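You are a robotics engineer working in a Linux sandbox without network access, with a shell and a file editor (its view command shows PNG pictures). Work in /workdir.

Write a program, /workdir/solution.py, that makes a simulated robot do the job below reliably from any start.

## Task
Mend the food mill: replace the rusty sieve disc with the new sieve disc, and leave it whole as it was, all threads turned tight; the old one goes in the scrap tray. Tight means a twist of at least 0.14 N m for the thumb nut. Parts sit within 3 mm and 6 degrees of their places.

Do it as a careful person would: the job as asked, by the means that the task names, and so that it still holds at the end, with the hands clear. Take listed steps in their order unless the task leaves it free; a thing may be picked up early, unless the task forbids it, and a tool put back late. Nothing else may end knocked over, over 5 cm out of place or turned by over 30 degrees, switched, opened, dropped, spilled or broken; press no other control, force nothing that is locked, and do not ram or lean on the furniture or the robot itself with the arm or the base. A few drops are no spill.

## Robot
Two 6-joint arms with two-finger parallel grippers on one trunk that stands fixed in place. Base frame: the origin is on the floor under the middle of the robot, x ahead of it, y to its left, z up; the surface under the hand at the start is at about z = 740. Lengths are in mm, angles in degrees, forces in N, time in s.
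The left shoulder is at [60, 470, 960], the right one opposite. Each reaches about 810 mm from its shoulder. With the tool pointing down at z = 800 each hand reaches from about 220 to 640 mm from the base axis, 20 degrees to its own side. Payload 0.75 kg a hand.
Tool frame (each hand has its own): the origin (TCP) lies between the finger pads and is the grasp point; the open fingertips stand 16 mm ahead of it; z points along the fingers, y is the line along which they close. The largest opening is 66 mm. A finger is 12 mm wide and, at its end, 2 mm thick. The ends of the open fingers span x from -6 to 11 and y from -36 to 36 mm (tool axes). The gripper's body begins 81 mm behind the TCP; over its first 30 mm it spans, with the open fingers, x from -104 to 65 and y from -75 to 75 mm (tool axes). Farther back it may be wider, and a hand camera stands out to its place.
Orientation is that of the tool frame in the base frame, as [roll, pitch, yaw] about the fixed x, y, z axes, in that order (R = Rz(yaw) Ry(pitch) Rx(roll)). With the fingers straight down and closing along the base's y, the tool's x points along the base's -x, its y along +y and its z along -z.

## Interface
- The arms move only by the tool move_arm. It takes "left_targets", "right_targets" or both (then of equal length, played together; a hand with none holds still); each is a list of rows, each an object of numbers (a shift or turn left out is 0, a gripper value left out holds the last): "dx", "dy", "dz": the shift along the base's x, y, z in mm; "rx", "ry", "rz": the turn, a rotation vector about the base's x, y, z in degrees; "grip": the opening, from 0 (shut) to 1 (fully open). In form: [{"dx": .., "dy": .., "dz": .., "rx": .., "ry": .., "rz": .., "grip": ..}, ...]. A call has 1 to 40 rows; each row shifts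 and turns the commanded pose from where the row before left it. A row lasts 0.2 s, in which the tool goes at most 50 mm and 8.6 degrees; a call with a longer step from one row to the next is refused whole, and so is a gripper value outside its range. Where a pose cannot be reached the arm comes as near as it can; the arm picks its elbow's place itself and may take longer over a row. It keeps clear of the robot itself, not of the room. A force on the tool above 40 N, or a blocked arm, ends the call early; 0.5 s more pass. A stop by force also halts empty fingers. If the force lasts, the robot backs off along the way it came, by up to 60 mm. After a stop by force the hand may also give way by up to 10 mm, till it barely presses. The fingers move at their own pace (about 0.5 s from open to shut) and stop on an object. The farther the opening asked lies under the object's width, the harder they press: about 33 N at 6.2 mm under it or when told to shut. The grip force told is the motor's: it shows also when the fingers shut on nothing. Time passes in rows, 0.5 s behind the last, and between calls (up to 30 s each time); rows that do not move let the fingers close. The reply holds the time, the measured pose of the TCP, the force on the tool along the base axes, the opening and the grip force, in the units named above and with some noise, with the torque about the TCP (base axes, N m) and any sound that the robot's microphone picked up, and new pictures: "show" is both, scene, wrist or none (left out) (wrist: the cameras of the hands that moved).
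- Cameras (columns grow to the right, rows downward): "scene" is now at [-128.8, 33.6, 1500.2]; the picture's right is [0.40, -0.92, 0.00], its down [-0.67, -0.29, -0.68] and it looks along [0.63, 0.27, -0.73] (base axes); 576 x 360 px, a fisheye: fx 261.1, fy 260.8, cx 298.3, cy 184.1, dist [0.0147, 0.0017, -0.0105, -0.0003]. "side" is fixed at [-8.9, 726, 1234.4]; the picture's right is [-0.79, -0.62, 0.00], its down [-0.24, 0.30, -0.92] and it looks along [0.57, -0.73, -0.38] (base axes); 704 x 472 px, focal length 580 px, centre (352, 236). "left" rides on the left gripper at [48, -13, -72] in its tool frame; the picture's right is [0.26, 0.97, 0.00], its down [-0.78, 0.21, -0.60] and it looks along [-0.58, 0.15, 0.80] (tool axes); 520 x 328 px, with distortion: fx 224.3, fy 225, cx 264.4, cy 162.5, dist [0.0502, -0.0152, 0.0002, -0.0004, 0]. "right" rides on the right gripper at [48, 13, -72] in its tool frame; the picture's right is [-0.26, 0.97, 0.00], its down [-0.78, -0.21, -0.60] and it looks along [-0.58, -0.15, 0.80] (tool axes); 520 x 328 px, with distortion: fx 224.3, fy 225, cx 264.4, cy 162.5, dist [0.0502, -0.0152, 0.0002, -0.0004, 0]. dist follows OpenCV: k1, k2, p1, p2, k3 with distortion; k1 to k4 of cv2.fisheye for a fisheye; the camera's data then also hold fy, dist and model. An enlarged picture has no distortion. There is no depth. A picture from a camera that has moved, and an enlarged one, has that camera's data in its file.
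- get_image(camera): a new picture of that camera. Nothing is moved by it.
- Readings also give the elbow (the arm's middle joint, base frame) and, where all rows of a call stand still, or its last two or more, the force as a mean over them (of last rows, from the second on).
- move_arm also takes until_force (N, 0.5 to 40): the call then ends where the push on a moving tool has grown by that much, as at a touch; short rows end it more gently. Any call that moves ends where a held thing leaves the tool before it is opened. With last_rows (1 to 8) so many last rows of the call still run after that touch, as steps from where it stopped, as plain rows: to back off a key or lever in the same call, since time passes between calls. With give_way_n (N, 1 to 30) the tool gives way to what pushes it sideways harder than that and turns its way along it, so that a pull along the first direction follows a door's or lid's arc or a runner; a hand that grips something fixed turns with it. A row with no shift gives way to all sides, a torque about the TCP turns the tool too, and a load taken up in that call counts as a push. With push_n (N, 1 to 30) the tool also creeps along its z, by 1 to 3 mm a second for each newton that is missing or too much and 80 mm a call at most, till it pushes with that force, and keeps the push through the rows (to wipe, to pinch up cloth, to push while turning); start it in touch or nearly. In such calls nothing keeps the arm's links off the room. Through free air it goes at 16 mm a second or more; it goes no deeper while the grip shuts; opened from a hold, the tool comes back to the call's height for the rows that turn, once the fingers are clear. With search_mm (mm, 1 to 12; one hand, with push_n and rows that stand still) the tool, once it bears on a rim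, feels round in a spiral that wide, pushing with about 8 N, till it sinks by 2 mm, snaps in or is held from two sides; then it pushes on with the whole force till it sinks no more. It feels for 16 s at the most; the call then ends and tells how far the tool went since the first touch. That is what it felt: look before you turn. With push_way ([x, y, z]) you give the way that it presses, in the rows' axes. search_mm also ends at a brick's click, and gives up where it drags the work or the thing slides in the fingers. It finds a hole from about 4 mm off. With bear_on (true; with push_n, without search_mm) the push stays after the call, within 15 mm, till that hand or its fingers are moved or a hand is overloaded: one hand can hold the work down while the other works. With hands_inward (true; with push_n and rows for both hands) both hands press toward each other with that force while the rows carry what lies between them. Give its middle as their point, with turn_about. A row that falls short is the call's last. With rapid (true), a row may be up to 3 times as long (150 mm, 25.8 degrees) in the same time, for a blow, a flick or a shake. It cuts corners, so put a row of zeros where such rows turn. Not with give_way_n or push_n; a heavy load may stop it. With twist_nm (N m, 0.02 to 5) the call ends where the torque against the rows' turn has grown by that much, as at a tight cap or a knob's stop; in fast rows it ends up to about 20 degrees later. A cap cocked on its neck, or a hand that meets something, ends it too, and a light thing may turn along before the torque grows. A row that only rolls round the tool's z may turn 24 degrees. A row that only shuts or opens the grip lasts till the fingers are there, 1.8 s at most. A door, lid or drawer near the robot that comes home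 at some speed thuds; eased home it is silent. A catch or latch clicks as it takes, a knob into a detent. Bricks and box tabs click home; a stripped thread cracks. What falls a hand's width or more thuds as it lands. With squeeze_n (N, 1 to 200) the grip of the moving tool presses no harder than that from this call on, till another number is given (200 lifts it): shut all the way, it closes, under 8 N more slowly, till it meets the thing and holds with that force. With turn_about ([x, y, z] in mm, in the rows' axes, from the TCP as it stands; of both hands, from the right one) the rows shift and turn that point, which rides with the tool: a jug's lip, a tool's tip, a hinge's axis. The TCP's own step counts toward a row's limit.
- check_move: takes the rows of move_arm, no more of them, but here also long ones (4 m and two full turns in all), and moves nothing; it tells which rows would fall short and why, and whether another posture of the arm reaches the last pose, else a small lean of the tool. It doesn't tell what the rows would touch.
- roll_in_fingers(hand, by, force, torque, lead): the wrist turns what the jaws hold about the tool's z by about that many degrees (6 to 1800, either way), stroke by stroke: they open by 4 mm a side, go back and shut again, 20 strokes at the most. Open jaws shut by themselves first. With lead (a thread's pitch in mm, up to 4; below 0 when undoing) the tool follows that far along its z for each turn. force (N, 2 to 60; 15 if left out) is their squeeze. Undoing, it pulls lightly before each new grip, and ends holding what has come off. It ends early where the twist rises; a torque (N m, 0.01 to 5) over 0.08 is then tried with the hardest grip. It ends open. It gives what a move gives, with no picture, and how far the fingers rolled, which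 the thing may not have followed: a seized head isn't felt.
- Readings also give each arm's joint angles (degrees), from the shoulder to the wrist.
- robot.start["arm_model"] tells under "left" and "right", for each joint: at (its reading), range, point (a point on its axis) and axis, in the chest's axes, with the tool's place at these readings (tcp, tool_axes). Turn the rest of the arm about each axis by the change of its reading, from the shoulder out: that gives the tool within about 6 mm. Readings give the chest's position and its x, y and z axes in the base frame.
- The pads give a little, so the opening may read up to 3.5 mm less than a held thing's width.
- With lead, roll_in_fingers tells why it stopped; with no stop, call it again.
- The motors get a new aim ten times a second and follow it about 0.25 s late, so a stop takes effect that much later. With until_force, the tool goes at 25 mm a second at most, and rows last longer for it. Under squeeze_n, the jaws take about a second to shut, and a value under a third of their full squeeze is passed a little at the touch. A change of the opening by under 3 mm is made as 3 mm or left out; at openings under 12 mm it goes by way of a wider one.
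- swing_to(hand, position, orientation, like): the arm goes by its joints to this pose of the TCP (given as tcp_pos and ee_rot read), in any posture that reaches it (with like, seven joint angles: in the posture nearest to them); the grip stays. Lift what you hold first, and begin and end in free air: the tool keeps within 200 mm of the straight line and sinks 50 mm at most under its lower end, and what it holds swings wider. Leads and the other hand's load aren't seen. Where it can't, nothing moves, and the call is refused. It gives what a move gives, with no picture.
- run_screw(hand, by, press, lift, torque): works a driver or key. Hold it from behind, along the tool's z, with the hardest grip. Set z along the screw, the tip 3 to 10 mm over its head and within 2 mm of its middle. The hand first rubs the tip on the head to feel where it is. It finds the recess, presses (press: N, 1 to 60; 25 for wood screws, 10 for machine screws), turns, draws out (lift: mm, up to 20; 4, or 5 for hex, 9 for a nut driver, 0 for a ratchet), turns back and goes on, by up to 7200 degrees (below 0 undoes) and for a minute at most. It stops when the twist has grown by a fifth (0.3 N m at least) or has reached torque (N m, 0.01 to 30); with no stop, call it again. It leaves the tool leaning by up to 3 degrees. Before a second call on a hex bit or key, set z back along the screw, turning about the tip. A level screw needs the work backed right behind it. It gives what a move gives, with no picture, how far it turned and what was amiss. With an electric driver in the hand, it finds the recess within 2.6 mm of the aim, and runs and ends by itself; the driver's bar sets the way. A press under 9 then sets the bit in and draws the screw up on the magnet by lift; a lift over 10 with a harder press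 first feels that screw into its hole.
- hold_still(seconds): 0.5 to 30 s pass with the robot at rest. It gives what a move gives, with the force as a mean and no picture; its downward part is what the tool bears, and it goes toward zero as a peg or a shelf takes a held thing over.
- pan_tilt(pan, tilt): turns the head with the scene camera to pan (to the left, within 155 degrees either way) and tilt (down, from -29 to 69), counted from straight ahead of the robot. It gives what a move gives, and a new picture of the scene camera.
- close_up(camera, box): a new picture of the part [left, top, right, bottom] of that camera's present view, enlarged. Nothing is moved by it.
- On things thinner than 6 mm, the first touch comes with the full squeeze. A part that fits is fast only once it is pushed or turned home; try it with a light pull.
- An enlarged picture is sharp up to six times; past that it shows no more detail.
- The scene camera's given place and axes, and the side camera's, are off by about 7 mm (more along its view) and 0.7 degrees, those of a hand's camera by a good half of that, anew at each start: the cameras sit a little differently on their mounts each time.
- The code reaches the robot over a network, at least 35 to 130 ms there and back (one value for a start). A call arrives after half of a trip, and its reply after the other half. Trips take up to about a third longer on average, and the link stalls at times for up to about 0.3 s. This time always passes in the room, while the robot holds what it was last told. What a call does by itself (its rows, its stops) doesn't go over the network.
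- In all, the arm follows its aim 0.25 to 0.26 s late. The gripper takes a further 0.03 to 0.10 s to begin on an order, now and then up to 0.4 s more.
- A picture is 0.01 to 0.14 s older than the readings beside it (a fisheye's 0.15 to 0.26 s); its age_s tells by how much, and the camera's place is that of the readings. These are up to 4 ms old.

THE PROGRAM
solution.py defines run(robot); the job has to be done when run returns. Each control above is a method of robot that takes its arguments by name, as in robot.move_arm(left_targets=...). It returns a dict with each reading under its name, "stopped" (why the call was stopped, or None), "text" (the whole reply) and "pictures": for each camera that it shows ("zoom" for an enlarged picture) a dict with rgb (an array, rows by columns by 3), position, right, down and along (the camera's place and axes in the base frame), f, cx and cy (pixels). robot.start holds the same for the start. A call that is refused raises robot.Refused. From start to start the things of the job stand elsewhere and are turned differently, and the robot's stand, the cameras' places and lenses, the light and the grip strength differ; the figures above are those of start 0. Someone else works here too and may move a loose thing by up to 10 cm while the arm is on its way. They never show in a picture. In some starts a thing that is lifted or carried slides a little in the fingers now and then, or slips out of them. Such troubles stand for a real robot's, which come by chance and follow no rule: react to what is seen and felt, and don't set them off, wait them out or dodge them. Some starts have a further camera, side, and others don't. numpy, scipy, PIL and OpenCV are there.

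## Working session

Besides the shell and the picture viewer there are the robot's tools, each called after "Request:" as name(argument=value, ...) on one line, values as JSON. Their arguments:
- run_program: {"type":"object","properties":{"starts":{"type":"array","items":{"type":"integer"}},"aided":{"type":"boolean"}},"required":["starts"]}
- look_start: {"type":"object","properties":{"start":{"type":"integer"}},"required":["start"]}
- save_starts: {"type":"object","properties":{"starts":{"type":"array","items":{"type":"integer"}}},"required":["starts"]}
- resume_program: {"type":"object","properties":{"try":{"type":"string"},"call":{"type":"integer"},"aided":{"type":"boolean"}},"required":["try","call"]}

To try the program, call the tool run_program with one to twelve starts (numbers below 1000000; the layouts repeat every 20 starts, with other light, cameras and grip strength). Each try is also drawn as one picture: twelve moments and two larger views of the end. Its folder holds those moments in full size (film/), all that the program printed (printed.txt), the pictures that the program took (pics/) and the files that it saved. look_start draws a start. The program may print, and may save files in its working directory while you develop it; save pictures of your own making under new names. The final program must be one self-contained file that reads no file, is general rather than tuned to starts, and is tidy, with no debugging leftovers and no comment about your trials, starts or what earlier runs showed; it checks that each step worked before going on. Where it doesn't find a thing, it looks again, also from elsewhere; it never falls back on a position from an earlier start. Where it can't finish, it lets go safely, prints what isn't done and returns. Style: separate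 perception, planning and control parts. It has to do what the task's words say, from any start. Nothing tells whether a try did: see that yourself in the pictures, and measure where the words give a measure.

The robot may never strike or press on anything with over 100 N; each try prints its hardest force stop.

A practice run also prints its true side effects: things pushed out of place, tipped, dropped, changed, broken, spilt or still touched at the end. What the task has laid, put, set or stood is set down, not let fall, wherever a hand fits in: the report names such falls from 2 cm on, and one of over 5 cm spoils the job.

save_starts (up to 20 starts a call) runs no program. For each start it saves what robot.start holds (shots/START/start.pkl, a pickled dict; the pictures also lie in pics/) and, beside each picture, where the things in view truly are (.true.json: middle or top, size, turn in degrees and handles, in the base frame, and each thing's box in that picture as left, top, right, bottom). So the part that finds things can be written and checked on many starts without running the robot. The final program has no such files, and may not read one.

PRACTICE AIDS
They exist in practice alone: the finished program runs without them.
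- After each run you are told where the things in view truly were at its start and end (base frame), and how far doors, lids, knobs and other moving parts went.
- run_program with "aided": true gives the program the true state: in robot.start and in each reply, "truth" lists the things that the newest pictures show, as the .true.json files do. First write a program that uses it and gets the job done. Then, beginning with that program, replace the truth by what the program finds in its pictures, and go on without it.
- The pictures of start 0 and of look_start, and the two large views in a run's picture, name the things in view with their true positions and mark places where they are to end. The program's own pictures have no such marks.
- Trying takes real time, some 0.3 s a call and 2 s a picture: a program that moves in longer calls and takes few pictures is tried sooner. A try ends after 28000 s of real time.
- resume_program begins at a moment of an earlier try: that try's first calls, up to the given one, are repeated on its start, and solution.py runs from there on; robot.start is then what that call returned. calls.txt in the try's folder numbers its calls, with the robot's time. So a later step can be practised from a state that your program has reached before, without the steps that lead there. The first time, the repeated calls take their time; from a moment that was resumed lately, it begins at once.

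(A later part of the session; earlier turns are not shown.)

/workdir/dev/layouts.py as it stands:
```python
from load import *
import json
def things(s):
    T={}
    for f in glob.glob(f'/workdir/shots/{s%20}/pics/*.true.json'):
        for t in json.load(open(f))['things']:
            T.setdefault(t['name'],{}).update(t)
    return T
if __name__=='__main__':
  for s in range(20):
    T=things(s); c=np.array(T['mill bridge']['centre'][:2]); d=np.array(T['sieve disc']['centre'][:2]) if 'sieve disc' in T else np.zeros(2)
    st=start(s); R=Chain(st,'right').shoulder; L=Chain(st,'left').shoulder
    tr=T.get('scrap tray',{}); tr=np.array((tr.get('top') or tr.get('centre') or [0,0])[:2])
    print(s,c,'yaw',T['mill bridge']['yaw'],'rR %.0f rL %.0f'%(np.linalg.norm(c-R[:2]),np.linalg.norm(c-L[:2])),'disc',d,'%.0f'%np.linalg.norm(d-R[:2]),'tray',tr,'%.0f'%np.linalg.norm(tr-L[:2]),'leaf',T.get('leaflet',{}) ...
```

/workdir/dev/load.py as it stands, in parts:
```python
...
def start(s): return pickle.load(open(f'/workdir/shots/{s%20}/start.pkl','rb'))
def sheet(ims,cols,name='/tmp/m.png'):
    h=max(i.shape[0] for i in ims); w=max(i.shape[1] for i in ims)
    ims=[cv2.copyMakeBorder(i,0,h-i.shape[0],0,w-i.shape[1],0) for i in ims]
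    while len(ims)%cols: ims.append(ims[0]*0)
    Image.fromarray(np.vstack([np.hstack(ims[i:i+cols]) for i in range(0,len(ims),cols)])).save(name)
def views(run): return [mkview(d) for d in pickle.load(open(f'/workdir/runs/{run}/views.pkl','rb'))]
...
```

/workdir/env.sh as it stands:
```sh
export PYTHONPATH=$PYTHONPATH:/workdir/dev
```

```bash
cd /workdir && cat runs/013_start0/log.txt | cut -c1-170 | head -90; echo; cat runs/017_start0/log.txt | cut -c1-140 | head -90
```

```text
[ 44.38  48.1   35.7   -2.1   96.09 146.1 ]
0.7058952611966561 [ 0.33  0.27  0.47  0.29 -0.33  0.05]
0 grip 28.8 [ 0.11  0.8   1.41  0.3  -0.31  0.08] [0.5 0.9 0. ] [-0.03 -0.04  0.03]
     [463.07 -78.32 904.2 ] 0.5257846292285393 [0.5 2.6 0.3] [-0.14  0.08 -0.05] 28.4 None
     [462.44 -78.14 904.81] 0.4173010791526508 [-7.9 -8.  -2.7] [ 0.07 -0.18 -0.05] 28.4 None
     [462.83 -78.1  904.43] 0.34275104025625325 [-0.9  0.9  0.4] [ 0.03 -0.01 -0.01] 28.4 None
     [462.61 -78.71 904.6 ] 0.3136329645963656 [-4.4 -2.6  0.4] [-0.06 -0.02 -0.03] 28.4 None
  pulled 2.9162165829952755 [-1.2 -0.6 -6.6] None
    T food mill bowl [424.0, -67.0, 823.0] -18.0 2
    T mill crank [482.0, -108.0, 886.0] -55.0 2
    T thumb nut [465.0, -85.0, 897.0] -137.0 2
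  back [ 2.34  1.41 -1.92  0.65 -0.55 -0.36]
1 grip 28.4 [-2.1   2.05  0.41  0.18  0.23  0.  ] [ 5.5  3.8 -0.5] [-0.07  0.1  -0.02]
     [466.37 -82.27 904.95] 0.13435857239456084 [ 1.5 -0.8  3.9] [-0.1   0.02 -0.06] 28.4 None
     [463.68 -79.83 906.61] 0.43268220208998187 [-8.2 -7.5 -2.7] [ 0.05 -0.18 -0.04] 28.6 None
     [465.61 -80.34 906.97] 0.24358441674007025 [-2.4 -2.2  0.9] [ 0.03 -0.08 -0.02] 28.4 None
     [468.76 -80.3  905.71] 0.4141750864056064 [10.9  7.9  4.6] [-0.06  0.09 -0.02] 28.4 None
  pulled 1.780189746717042 [9.9 6.9 1. ] None
    T food mill bowl [431.0, -69.0, 822.0] -18.0 1
    T mill crank [488.0, -111.0, 885.0] -56.0 3
    T thumb nut [472.0, -87.0, 897.0] 133.0 1
  back [-6.01  3.26 -2.92 -0.09  1.06  0.31]
2 grip 28.4 [-3.59  1.8  -1.28 -0.3   0.74  0.1 ] [-2.9 -3.8  0.3] [ 0.09 -0.3  -0.01]
     [468.05 -80.75 907.63] 0.3569303949740714 [-0.6 -2.9 -0.3] [ 0.14 -0.24 -0.03] 28.4 None
     [466.71 -81.23 908.55] 0.4550942655476069 [-2.7 -3.2 -0.8] [ 0.07 -0.09 -0.02] 28.4 None
     [466.01 -80.74 908.95] 0.44719473106137286 [-2.3 -1.6 -0.1] [ 0.   -0.02 -0.07] 28.4 None
     [465.98 -80.31 908.75] 0.5505533791196626 [1.8 0.1 0.1] [-0.03 -0.04 -0.05] 28.4 None
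  pulled 2.7120590408098906 [-3.  -2.6 -7.3] None
    T food mill bowl [429.0, -69.0, 824.0] -16.0 3
    T mill crank [486.0, -109.0, 889.0] -54.0 3
    T thumb nut [468.0, -86.0, 901.0] 44.0 3
  back [-0.38  2.21 -3.61  0.16  0.43 -0.34]
3 grip 0.0 [-0.51 -0.02 -4.33 -0.98  1.31 -0.24] [-1.8 -1.2 -0.6] [ 0.08 -0.12  0.01]
     [463.64 -79.05 910.19] 0.15705735539289378 [-1.1 -1.2 -0.9] [ 0.01 -0.02  0.  ] 0.0 None
     [464.2  -78.17 916.01] 0.2495540444835047 [-3.  -4.2 -0.8] [ 0.04 -0.09  0.  ] 0.0 None
     [462.42 -77.01 915.65] 0.0426933499171156 [-1.7 -0.1  1.2] [-0.02 -0.06  0.01] 0.0 None
     [463.34 -78.57 912.29] 0.4385716356014484 [-1.4 -1.6  0.7] [-0.03  0.03 -0.01] 0.0 None
  pulled 6.959739370517468 [4.9 3.9 0.9] None
    T food mill bowl [438.0, -79.0, 821.0] -26.0 0
    T mill crank [489.0, -129.0, 883.0] -68.0 3
    T thumb nut [478.0, -103.0, 896.0] 22.0 0
[2.  0.8 0.8]
    T food mill bowl [438.0, -79.0, 821.0] -26.0 0
    T mill crank [489.0, -129.0, 883.0] -68.0 3
    T thumb nut [478.0, -103.0, 896.0] 22.0 0

['stopped', 'text', 'clock', 'left_tcp_pos', 'left_ee_rot', 'left_force', 'left_wrist_torque', 'left_width', 'left_grip_force', 'left_joint 
[ 0.   0.4 -0.2]
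disc 20.2 [-0.02 -0.05 -0.67 -0.19  0.12 -0.16]
20 [ 0.01  0.12  2.33  0.19  0.03 -0.07] [ 1.2  1.  -1.9]
40 [ 0.25 -0.57  0.82  0.18 -0.15 -0.1 ] [ 0.8  1.5 -1.5]
60 [-0.48 -0.45  2.06  0.03 -0.   -0.25] [ 2.7  2.2 -0.1]
80 [-0.42 -0.07  0.28  0.22  0.1  -0.3 ] [ 2.4  2.7 -0.2]
100 [-0.25  0.09  0.83  0.2  -0.03 -0.14] [-1.5 -0.6 -1.9]
120 [-0.3  -0.03  0.4   0.04 -0.15 -0.21] [-1.  -0.4 -0.9]
140 [-0.79  1.15 -0.57  0.21  0.13 -0.16] [ 0.7 -0.1 -0.7]
    T food mill bowl [441.0, -57.0, 821.0] -55.0 0
    T sieve disc [534.0, -342.0, 753.0] 177.0 0
    T mill paddle [540.0, -235.0, 784.0] -54.0 0
    T mill bridge [331.0, -403.0, 751.0] -55.0 0
    T mill crank [406.0, -288.0, 759.0] -92.0 0
    T thumb nut [300.0, -235.0, 748.0] -86.0 0
    T rusty sieve disc [466.0, -99.0, 926.0] -55.0 0
    low 6.337498532799486 [-1.  -2.4  0.6]
    low 3.9742603148632725 [-2.4 -3.5  1.5]
    low 2.7428814687729073 [-0.8 -2.2  1. ]
    low 1.761068883939629 [-0.3 -2.3  1.3]
    low 1.2786557254720492 [-1.7 -2.5  1.8]
    low 0.8005089612538541 [-2.9 -2.7  9.4]
    T food mill bowl [441.0, -57.0, 821.0] -55.0 0
    T sieve disc [534.0, -342.0, 753.0] 177.0 0
    T mill paddle [540.0, -235.0, 784.0] -54.0 0
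    T mill bridge [331.0, -403.0, 751.0] -55.0 0
    T mill crank [406.0, -288.0, 759.0] -92.0 0
    T thumb nut [300.0, -235.0, 748.0] -86.0 0
    T rusty sieve disc [306.0, -112.0, 753.0] -79.0 0
disc 20.2 [-0.3   1.12 -0.11  0.26 -0.35 -0.1 ]
0.9566038026040454 [ 0.51  0.27 -0.39 -0.1   0.2   0.06]
   120 [-0.52  0.72  0.45  0.02  0.03  0.04] [2.9 2.9 0.3]
   100 [-0.12  0.11  1.25  0.19  0.01  0.01] [ 1.9  2.  -1.7]
   80 [ 0.73 -0.04 -0.62 -0.02 -0.04 -0.19] [ 0.   1.6 -0.2]
   60 [ 0.7   0.28  1.2   0.31 -0.26 -0.09] [-2.7 -0.9 -0.9]
   40 [ 0.5   0.51  1.12  0.11 -0.23 -0.01] [-2.6 -2.4 -2. ]
   20 [ 0.63  0.07  1.34  0.15 -0.2  -0.12] [-0.6  1.1 -0.1]
    low 3.8576309580839734 [-1.1  0.9  1.2]
    low 2.1575182274214058 [-0.3  0.4  1.2]
    low 0.7760385643946393 [-0.7  0.1  1.8]
    low 0.04900230531006855 [-3.1 -1.1  9.9]
    T food mill bowl [441.0, -57.0, 821.0] -55.0 0
    T sieve disc [465.0, -98.0, 786.0] 179.0 0
    T mill paddle [540.0, -235.0, 784.0] -54.0 0
    T mill bridge [331.0, -403.0, 751.0] -55.0 0
    T mill crank [406.0, -288.0, 759.0] -92.0 0
    T thumb nut [300.0, -235.0, 748.0] -86.0 0
    T rusty sieve disc [306.0, -112.0, 753.0] -79.0 0
paddle 16.9 [-0.38  0.18 -0.65 -0.15  0.14 -0.13]
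3.1337953054664816 [-0.59  1.79  0.03  0.2  -0.14  0.01]
   94 [ 0.08  2.06  0.83  0.26 -0.08 -0.02] [-1.6 -0.9 -1.7]
   74 [-0.1   0.53  0.15  0.16 -0.01 -0.1 ] [-1.2 -1.6 -2. ]
   54 [-0.32  0.37  0.22  0.04 -0.22 -0.21] [0.4 1.3 0.1]
   34 [ 0.03  0.67  1.25  0.16 -0.07 -0.43] [-1.8 -0.1 -1. ]
   14 [-0.13  0.23  2.37  0.11 -0.1  -0.4 ] [ 0.5  1.3 -0.4]
    low 1.5222231244003979 [-3.1 -0.7  0.2]
    low 1.3349633842115054 [-1.9  0.9  1.6]
    low 0.44712150908412696 [-2.5 -0.6  5.5]
    T food mill bowl [441.0, -57.0, 821.0] -55.0 0
    T sieve disc [465.0, -98.0, 786.0] 179.0 0
    T mill paddle [472.0, -107.0, 821.0] -54.0 0
    T mill bridge [331.0, -403.0, 751.0] -55.0 0
    T mill crank [406.0, -288.0, 759.0] -92.0 0
    T thumb nut [300.0, -235.0, 748.0] -86.0 0
    T rusty sieve disc [306.0, -112.0, 753.0] -79.0 0
bridge 31.5 [-1.39  1.65 -0.34 -0.26  0.02  0.21]
2.1321241940630147 [-1.15  0.56 -0.97 -0.01  0.24 -0.2 ]
   61 [-1.53  2.33  2.87  0.23  0.03 -0.17] [ 0.4 -0.2 -1.3]
   41 [-0.68  2.54  2.5   0.23 -0.11 -0.01] [-0.2  0.2 -1. ]
   21 [ -5.63  -1.9  -12.06  -0.98   1.21  -0.15] [ 0.2 -1.2  8.1]
    low 32.29844424359021 [-5.8 -3.5 20.5]
    T food mill bowl [442.0, -57.0, 821.0] -55.0 0
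    T sieve disc [466.0, -98.0, 786.0] 179.0 0
    T mill paddle [470.0, -108.0, 821.0] -62.0 0
    T mill bridge [465.0, -98.0, 843.0] -55.0 0
    T mill crank [406.0, -288.0, 759.0] -92.0 0
    T thumb nut [300.0, -235.0, 748.0] -86.0 0
    T rusty sieve disc [306.0, -112.0, 753.0] -79.0 0
crank 22.9 [-0.02  1.11 -0.89 -0.37  0.26 -0.28]
1.8972456784616232 [-0.88  0.73 -0.3  -0.11  0.77  0.3 ]
   28 [-1.12 -0.46 -2.99 -0.24  0.48 -0.2 ] [-2.9 -0.7  2.5]
   8 [ -1.48  -5.22 -24.34  -1.58   1.96  -0.32] [-9.3 -5.9 14.8]
    low 28.4020807491479 [-9.1 -6.6 20.9]
    T food mill bowl [442.0, -57.0, 821.0] -55.0 0
    T sieve disc [466.0, -97.0, 786.0] 180.0 0
    T mill paddle [471.0, -108.0, 821.0] -62.0 0
    T mill bridge [466.0, -98.0, 843.0] -55.0 0
    T mill crank [411.0, -207.0, 752.0] -62.0 90
    T thumb nut [300.0, -235.0, 748.0] -86.0 0
```

```bash
cd /workdir && . ./env.sh && cat > /tmp/a.py <<'E'
from load import *
vs=views('019_start0')
print([(v.tag,v.rgb.shape) for v in vs])
sheet([cv2.resize(v.rgb,None,fx=520/max(v.rgb.shape[:2]),fy=520/max(v.rgb.shape[:2])) for v in vs[1:10]],3)
E
python /tmp/a.py
```

```text
[('scene', (360, 576, 3)), ('scene', (576, 576, 3)), ('watch', (327, 520, 3)), ('watch', (327, 520, 3)), ('watch', (327, 520, 3)), ('watch', (327, 520, 3)), ('watch', (327, 520, 3)), ('watch', (327, 520, 3)), ('own 66', (328, 520, 3)), ('own 50', (328, 520, 3)), ('own 36', (328, 520, 3)), ('own 22', (328, 520, 3)), ('own 10', (328, 520, 3)), ('hand -135', (327, 520, 3)), ('hand -90', (327, 520, 3)), ('hand -45', (327, 520, 3)), ('hand 0', (327, 520, 3)), ('hand 45', (327, 520, 3)), ('hand 90', (327, 520, 3)), ('hand 135', (327, 520, 3))]
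```

View /tmp/m.png

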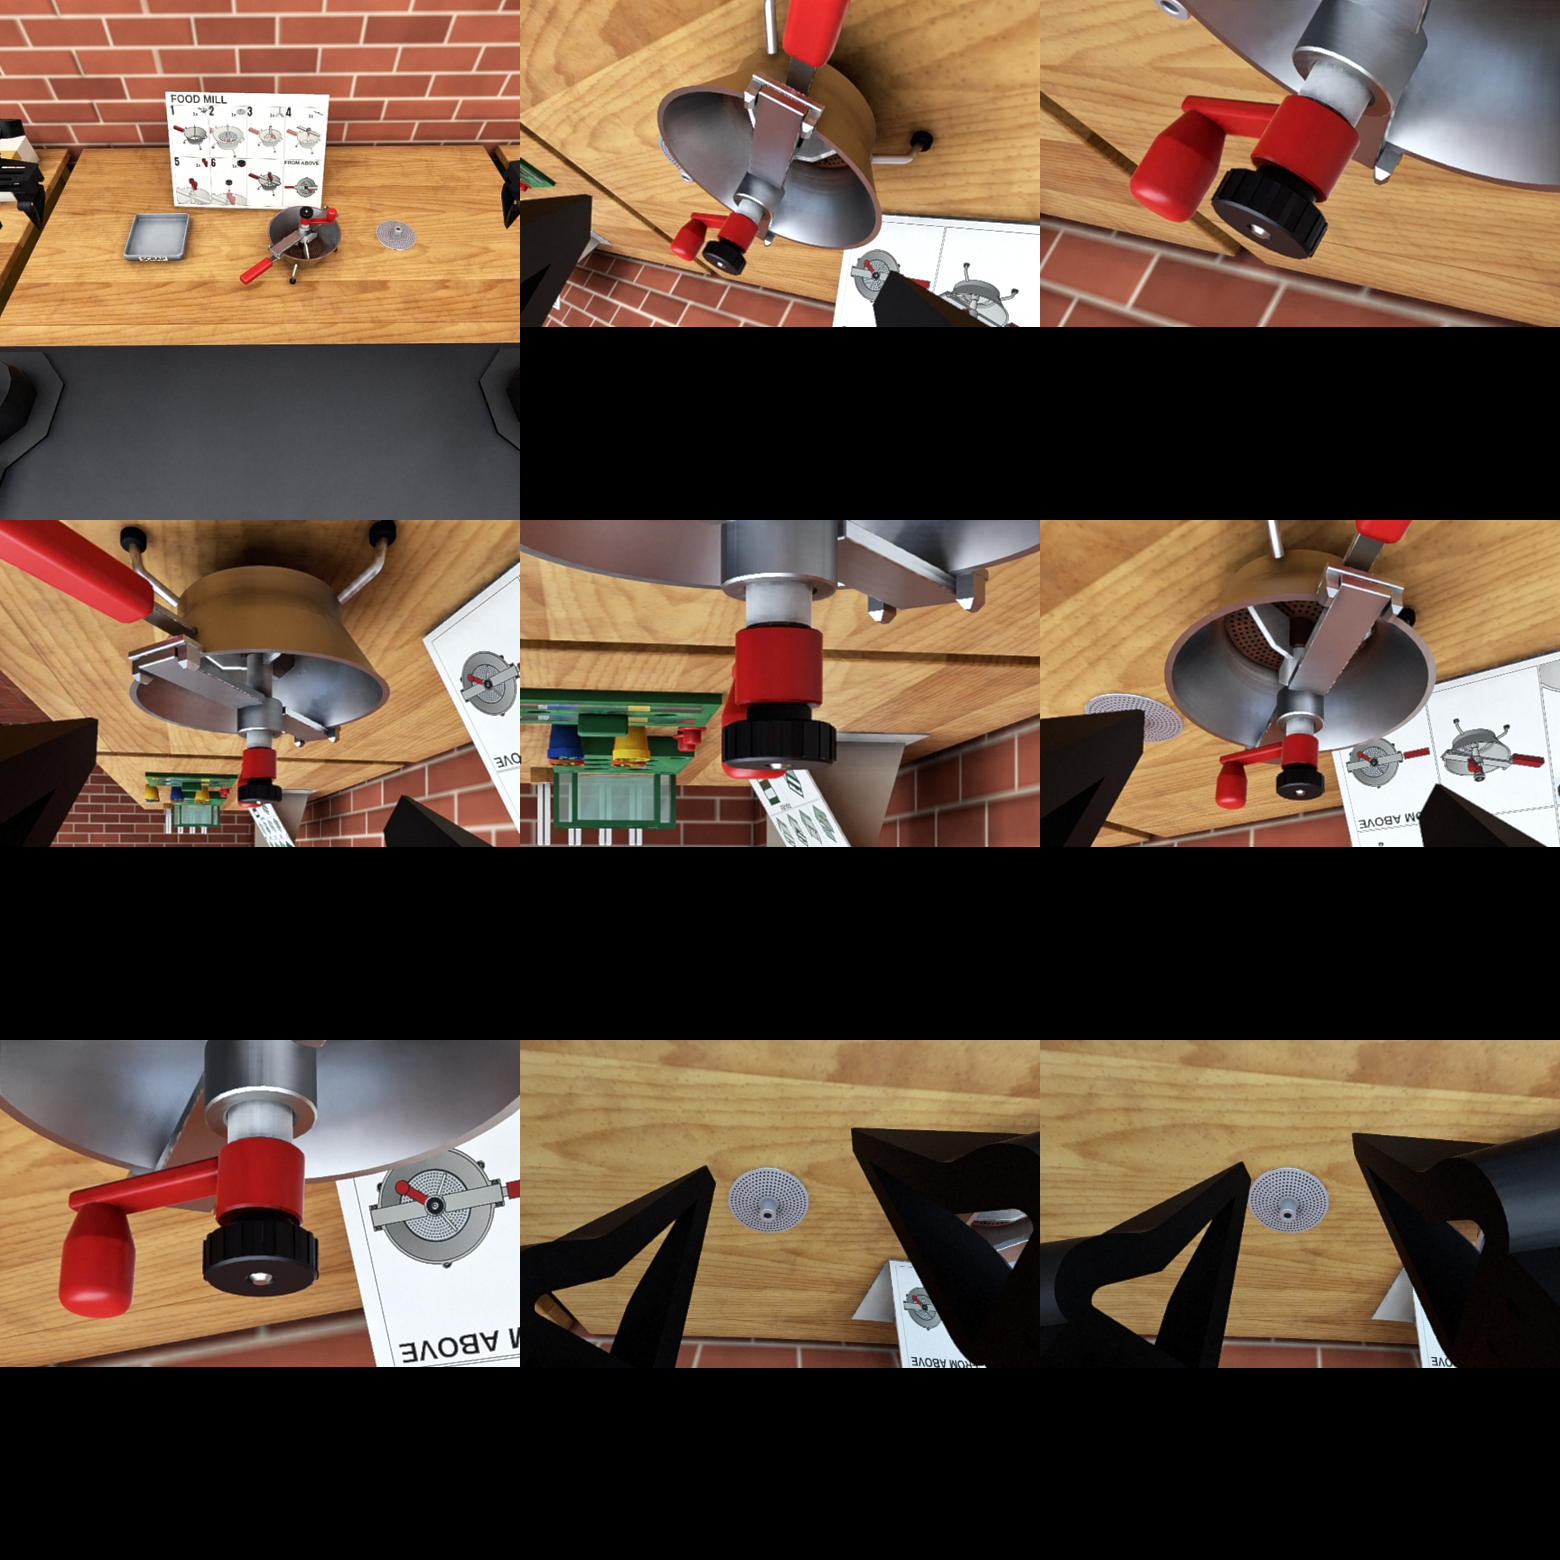

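```bash
cd /workdir && . ./env.sh && python dev/layouts.py | cut -c1-150; python - <<'E'
from load import *
print([ (start(s)['left_tcp_pos'][2], start(s)['right_tcp_pos'][2]) for s in range(20)])
E
cat runs/014_start0/log.txt | cut -c1-170 | head -60
```

```text
0 [467. -83.] yaw -48.0 rR 561 rL 687 disc [ 534. -342.] 491 tray [525. 295.] 497 leaf None None [  60.19 -469.98  959.9 ]
1 [353. -33.] yaw -121.0 rR 526 rL 582 disc [ 454. -295.] 431 tray [475. 295.] 450 leaf [735.0, -155.0, 873.0] -83.0 [  59.9 -470.1  960. ]
2 [ 398. -133.] yaw -128.0 rR 477 rL 691 disc [ 538. -382.] 486 tray [525. 245.] 517 leaf None None [  60.29 -470.08  959.9 ]
3 [ 368. -135.] yaw -116.0 rR 455 rL 679 disc [ 369. -344.] 334 tray [525. 195.] 540 leaf [687.0, -173.0, 873.0] -91.0 [  60.  -469.9  960. ]
4 [381. -43.] yaw -65.0 rR 534 rL 605 disc [ 476. -279.] 458 tray [425. 295.] 405 leaf None None [  60.19 -469.98  960.1 ]
5 [ 440. -103.] yaw -83.0 rR 528 rL 688 disc [ 463. -291.] 441 tray [575. 245.] 562 leaf None None [  60.49 -469.98  960.  ]
6 [ 373. -145.] yaw -61.0 rR 451 rL 690 disc [ 320. -451.] 261 tray [425. 195.] 457 leaf None None [  60.1 -470.1  960. ]
7 [ 367. -136.] yaw -103.0 rR 454 rL 679 disc [ 393. -417.] 337 tray [425. 195.] 457 leaf [690.0, -67.0, 873.0] -90.0 [  60.  -470.   959.9]
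8 [ 368. -158.] yaw -82.0 rR 438 rL 700 disc [ 295. -369.] 255 tray [475. 195.] 498 leaf None None [  60.29 -469.68  959.9 ]
9 [408.   9.] yaw -91.0 rR 592 rL 578 disc [ 423. -216.] 443 tray [425. 295.] 405 leaf [664.0, 68.0, 873.0] -85.0 [  60.  -469.9  959.9]
10 [ 386. -128.] yaw -130.0 rR 472 rL 681 disc [ 506. -428.] 448 tray [525. 195.] 540 leaf None None [  60.  -470.   959.7]
11 [ 385. -110.] yaw -41.0 rR 485 rL 665 disc [ 502. -418.] 445 tray [525. 195.] 540 leaf None None [  60.1 -470.   959.9]
12 [ 349. -134.] yaw -76.0 rR 443 rL 669 disc [ 408. -370.] 362 tray [425. 195.] 457 leaf [659.0, -172.0, 873.0] -88.0 [  60.  -470.1  960. ]
13 [ 415. -105.] yaw -93.0 rR 509 rL 676 disc [ 334. -361.] 295 tray [425. 195.] 457 leaf [676.0, -83.0, 873.0] -88.0 [  60.1 -470.2  960. ]
14 [422. -80.] yaw -104.0 rR 532 rL 658 disc [ 412. -328.] 379 tray [475. 245.] 472 leaf [714.0, -39.0, 873.0] -99.0 [  60.2 -470.1  959.7]
15 [ 362. -154.] yaw -88.0 rR 437 rL 693 disc [ 301. -399.] 251 tray [475. 195.] 498 leaf [628.0, -137.0, 873.0] -94.0 [  60.1 -470.   959.9]
16 [ 403. -185.] yaw -80.0 rR 446 rL 740 disc [ 348. -442.] 289 tray [475. 195.] 498 leaf [713.0, -160.0, 873.0] -101.0 [  59.9 -469.9  960. ]
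17 [ 382. -116.] yaw -38.0 rR 479 rL 669 disc [ 463. -353.] 420 tray [475. 245.] 472 leaf None None [  59.9 -470.   960.2]
18 [ 361. -128.] yaw -116.0 rR 456 rL 669 disc [ 408. -456.] 348 tray [475. 195.] 498 leaf [718.0, -69.0, 873.0] -86.0 [  59.9 -470.1  959.9]
19 [424. -81.] yaw -103.0 rR 533 rL 660 disc [ 334. -311.] 317 tray [475. 295.] 450 leaf [714.0, -151.0, 873.0] -83.0 [  60.1 -470.1  959.9]
[(1074.5, 1015.9), (1015.0, 1014.9), (1040.9, 1096.0), (1057.1, 1057.3), (1120.9, 1065.4), (1014.8, 1015.9), (1078.7, 1092.2), (1014.4, 1015.1), (1014.8, 1138.9), (1094.5, 1015.3), (1078.7, 1091.7), (1060.4, 1074.6), (1014.5, 1062.6), (1013.0, 1039.0), (1045.1, 1035.6), (1014.5, 1068.9), (1059.0, 1050.0), (1014.0, 1109.0), (1014.1, 1015.3), (1054.9, 1014.9)]
[ 44.38  48.01  36.01  -2.1   95.82 146.3 ]
0.5952242071274819 [ 0.33  0.06  0.89  0.   -0.03  0.21]
0 grip 28.6 [0.15 0.28 0.91 0.07 0.02 0.21] [-0.8 -0.2  0. ] [ 0.05 -0.03  0.01]
   press 0 [464.08 -79.06 903.99] [4.1 3.6 2.8] [-0.02  0.22 -0.03] [ 0.01  1.6   0.2  -0.08  0.22  0.2 ]
   press 1 [464.06 -79.07 904.  ] [3.1 2.1 6. ] [-0.05  0.31  0.05] [ 0.01  1.55 -0.1  -0.06  0.55  0.19]
   press 2 [464.08 -79.16 903.99] [4.4 4.9 8.4] [-0.1   0.3   0.08] [ 0.01  1.14  0.29 -0.07  0.25  0.18]
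   press 3 [464.16 -79.08 903.87] [3.4 2.1 8.8] [-0.07  0.42  0.08] [ 0.01  1.09  0.02 -0.07  0.51  0.17]
   press 4 [464.2  -79.04 903.9 ] [ 1.  -0.1 10.1] [-0.14  0.36  0.08] [ 0.    1.03 -0.24 -0.05  0.79  0.06]
     [464.08 -78.46 903.93] 1.0624688522103156 [-5.7 -4.6  0.9] [ 0.   -0.04 -0.18] 28.2 None
     [464.48 -78.43 904.01] 1.266074885509056 [3.1 3.1 9.9] [-0.09  0.22 -0.27] 27.9 None
     [464.38 -78.32 904.01] 1.4351782129187143 [-0.3  0.3  6.8] [ 0.07  0.11 -0.24] 27.9 None
     [464.38 -78.33 904.01] 1.0672590429833946 [2.1 2.3 8.4] [ 0.    0.3  -0.17] 27.9 None
     [464.29 -78.33 904.  ] 0.87021001951112 [-1.4 -0.8  6.8] [ 0.05  0.22 -0.16] 27.9 None
     [464.21 -78.39 904.  ] 0.7370181819809858 [1.4 0.3 7.4] [ 0.03  0.2  -0.12] 27.9 None
     [464.21 -78.39 904.  ] 0.7395606779891466 [-0.6  0.2  6.3] [ 0.06  0.2  -0.03] 27.9 None
     [464.11 -78.39 904.09] 0.5403233615029706 [-0.8 -0.2  7.3] [ 0.1   0.19 -0.01] 27.9 None
    T food mill bowl [439.0, -47.0, 821.0] -49.0 0
    T mill crank [467.0, -113.0, 883.0] -88.0 3
    T thumb nut [467.0, -84.0, 894.0] -15.0 0
    T food mill bowl [439.0, -46.0, 821.0] -48.0 0
    T mill crank [468.0, -112.0, 883.0] -88.0 3
    T thumb nut [467.0, -84.0, 895.0] -136.0 0
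  back [ 0.01 -1.82 -0.12 -0.78  0.58  0.63]
1 grip 29.3 [ 0.62  0.6  -1.09 -0.27  0.24  0.11] [-0.4 -0.8  0.3] [-0.07  0.08 -0.03]
     [464.5  -79.64 907.17] 0.428177942338583 [4.6 4.9 5.6] [-0.09  0.13 -0.05] 29.3 None
     [463.1  -80.15 907.38] 0.597557478604557 [-1.  -0.5  0.6] [ 0.03 -0.08 -0.04] 29.0 None
    T food mill bowl [439.0, -47.0, 821.0] -49.0 0
    T mill crank [468.0, -114.0, 883.0] -89.0 3
    T thumb nut [467.0, -85.0, 895.0] 142.0 0
  back [ 0.65 -1.1   0.23 -0.43  0.58 -0.22]
2 grip 29.5 [ 0.69  0.83  0.21 -0.19  0.32  0.04] [2.  1.1 6.7] [-0.08  0.12  0.01]
     [463.03 -81.47 906.38] 0.3136667144454588 [-6.9 -5.5 -1.6] [ 0.07 -0.14 -0.02] 29.5 None
     [462.8  -81.38 906.79] 0.6036952393124295 [1.1 1.3 3.9] [-0.07  0.13  0.  ] 29.5 None
    T food mill bowl [440.0, -49.0, 821.0] -50.0 0
    T mill crank [466.0, -116.0, 883.0] -90.0 3
    T thumb nut [466.0, -87.0, 896.0] 61.0 0
  back [-0.81 -1.74 -0.48 -0.37  0.62 -0.12]
3 grip 28.6 [ 0.99  2.01  3.04  0.34 -0.09  0.44] [2.2 2.4 0.1] [-0.14  0.13  0.01]
     [463.13 -84.13 906.28] 0.7309371477144788 [-6.2 -6.1 -8.7] [ 0.02 -0.2  -0.02] 28.6 None
     [460.6  -83.53 906.39] 0.7164811917313045 [-3.7 -1.8  4. ] [-0.01 -0.01 -0.05] 28.6 None
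    T food mill bowl [441.0, -55.0, 821.0] -53.0 0
    T mill crank [464.0, -123.0, 883.0] -92.0 3
    T thumb nut [466.0, -94.0, 897.0] -17.0 0
  back [ 0.09 -6.73 -0.28 -0.23  0.35 -0.28]
4 grip 29.0 [ 0.22 -0.22  0.55  0.54 -0.59  0.02] [-0.2 -0.1 -0.5] [ 0.11 -0.03  0.06]
     [462.82 -89.75 908.15] 0.8380914641100334 [-0.1  0.5  1. ] [-0.09  0.08 -0.03] 29.0 None
     [462.83 -89.75 908.45] 0.44310983184644215 [-0.2  0.8  2.6] [-0.08  0.03 -0.06] 28.6 None
    T food mill bowl [441.0, -55.0, 821.0] -53.0 0
    T mill crank [464.0, -123.0, 883.0] -93.0 3
    T thumb nut [465.0, -95.0, 898.0] -102.0 0
  back [-1.75 -0.95 -0.85  0.45 -0.45 -0.19]
5 grip 29.5 [ 0.44  0.62  0.04  0.85 -1.05  0.32] [-2.6 -2.7 -0.2] [ 0.    0.02 -0.02]
     [462.55 -91.19 909.13] 1.0012351120894945 [-0.7 -1.2  0.6] [-0.02 -0.06 -0.04] 29.5 None
     [461.31 -91.16 909.14] 0.9093981765476542 [0.  0.7 4.4] [-0.02  0.09 -0.06] 29.3 None
    T food mill bowl [441.0, -56.0, 821.0] -55.0 0
    T mill crank [463.0, -125.0, 883.0] -93.0 4
    T thumb nut [465.0, -97.0, 899.0] 175.0 0
  back [-0.54 -2.24 -1.84  0.65 -0.58 -0.03]
6 grip 29.3 [ 0.04 -0.57 -2.04  0.83 -0.89  0.18] [-2.2 -1.4 -0.7] [ 0.13 -0.09  0.01]
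     [462.49 -91.7  912.34] 0.8800684395308789 [-1.6 -0.8 -0.3] [-0.08 -0.1  -0.06] 29.3 None
```

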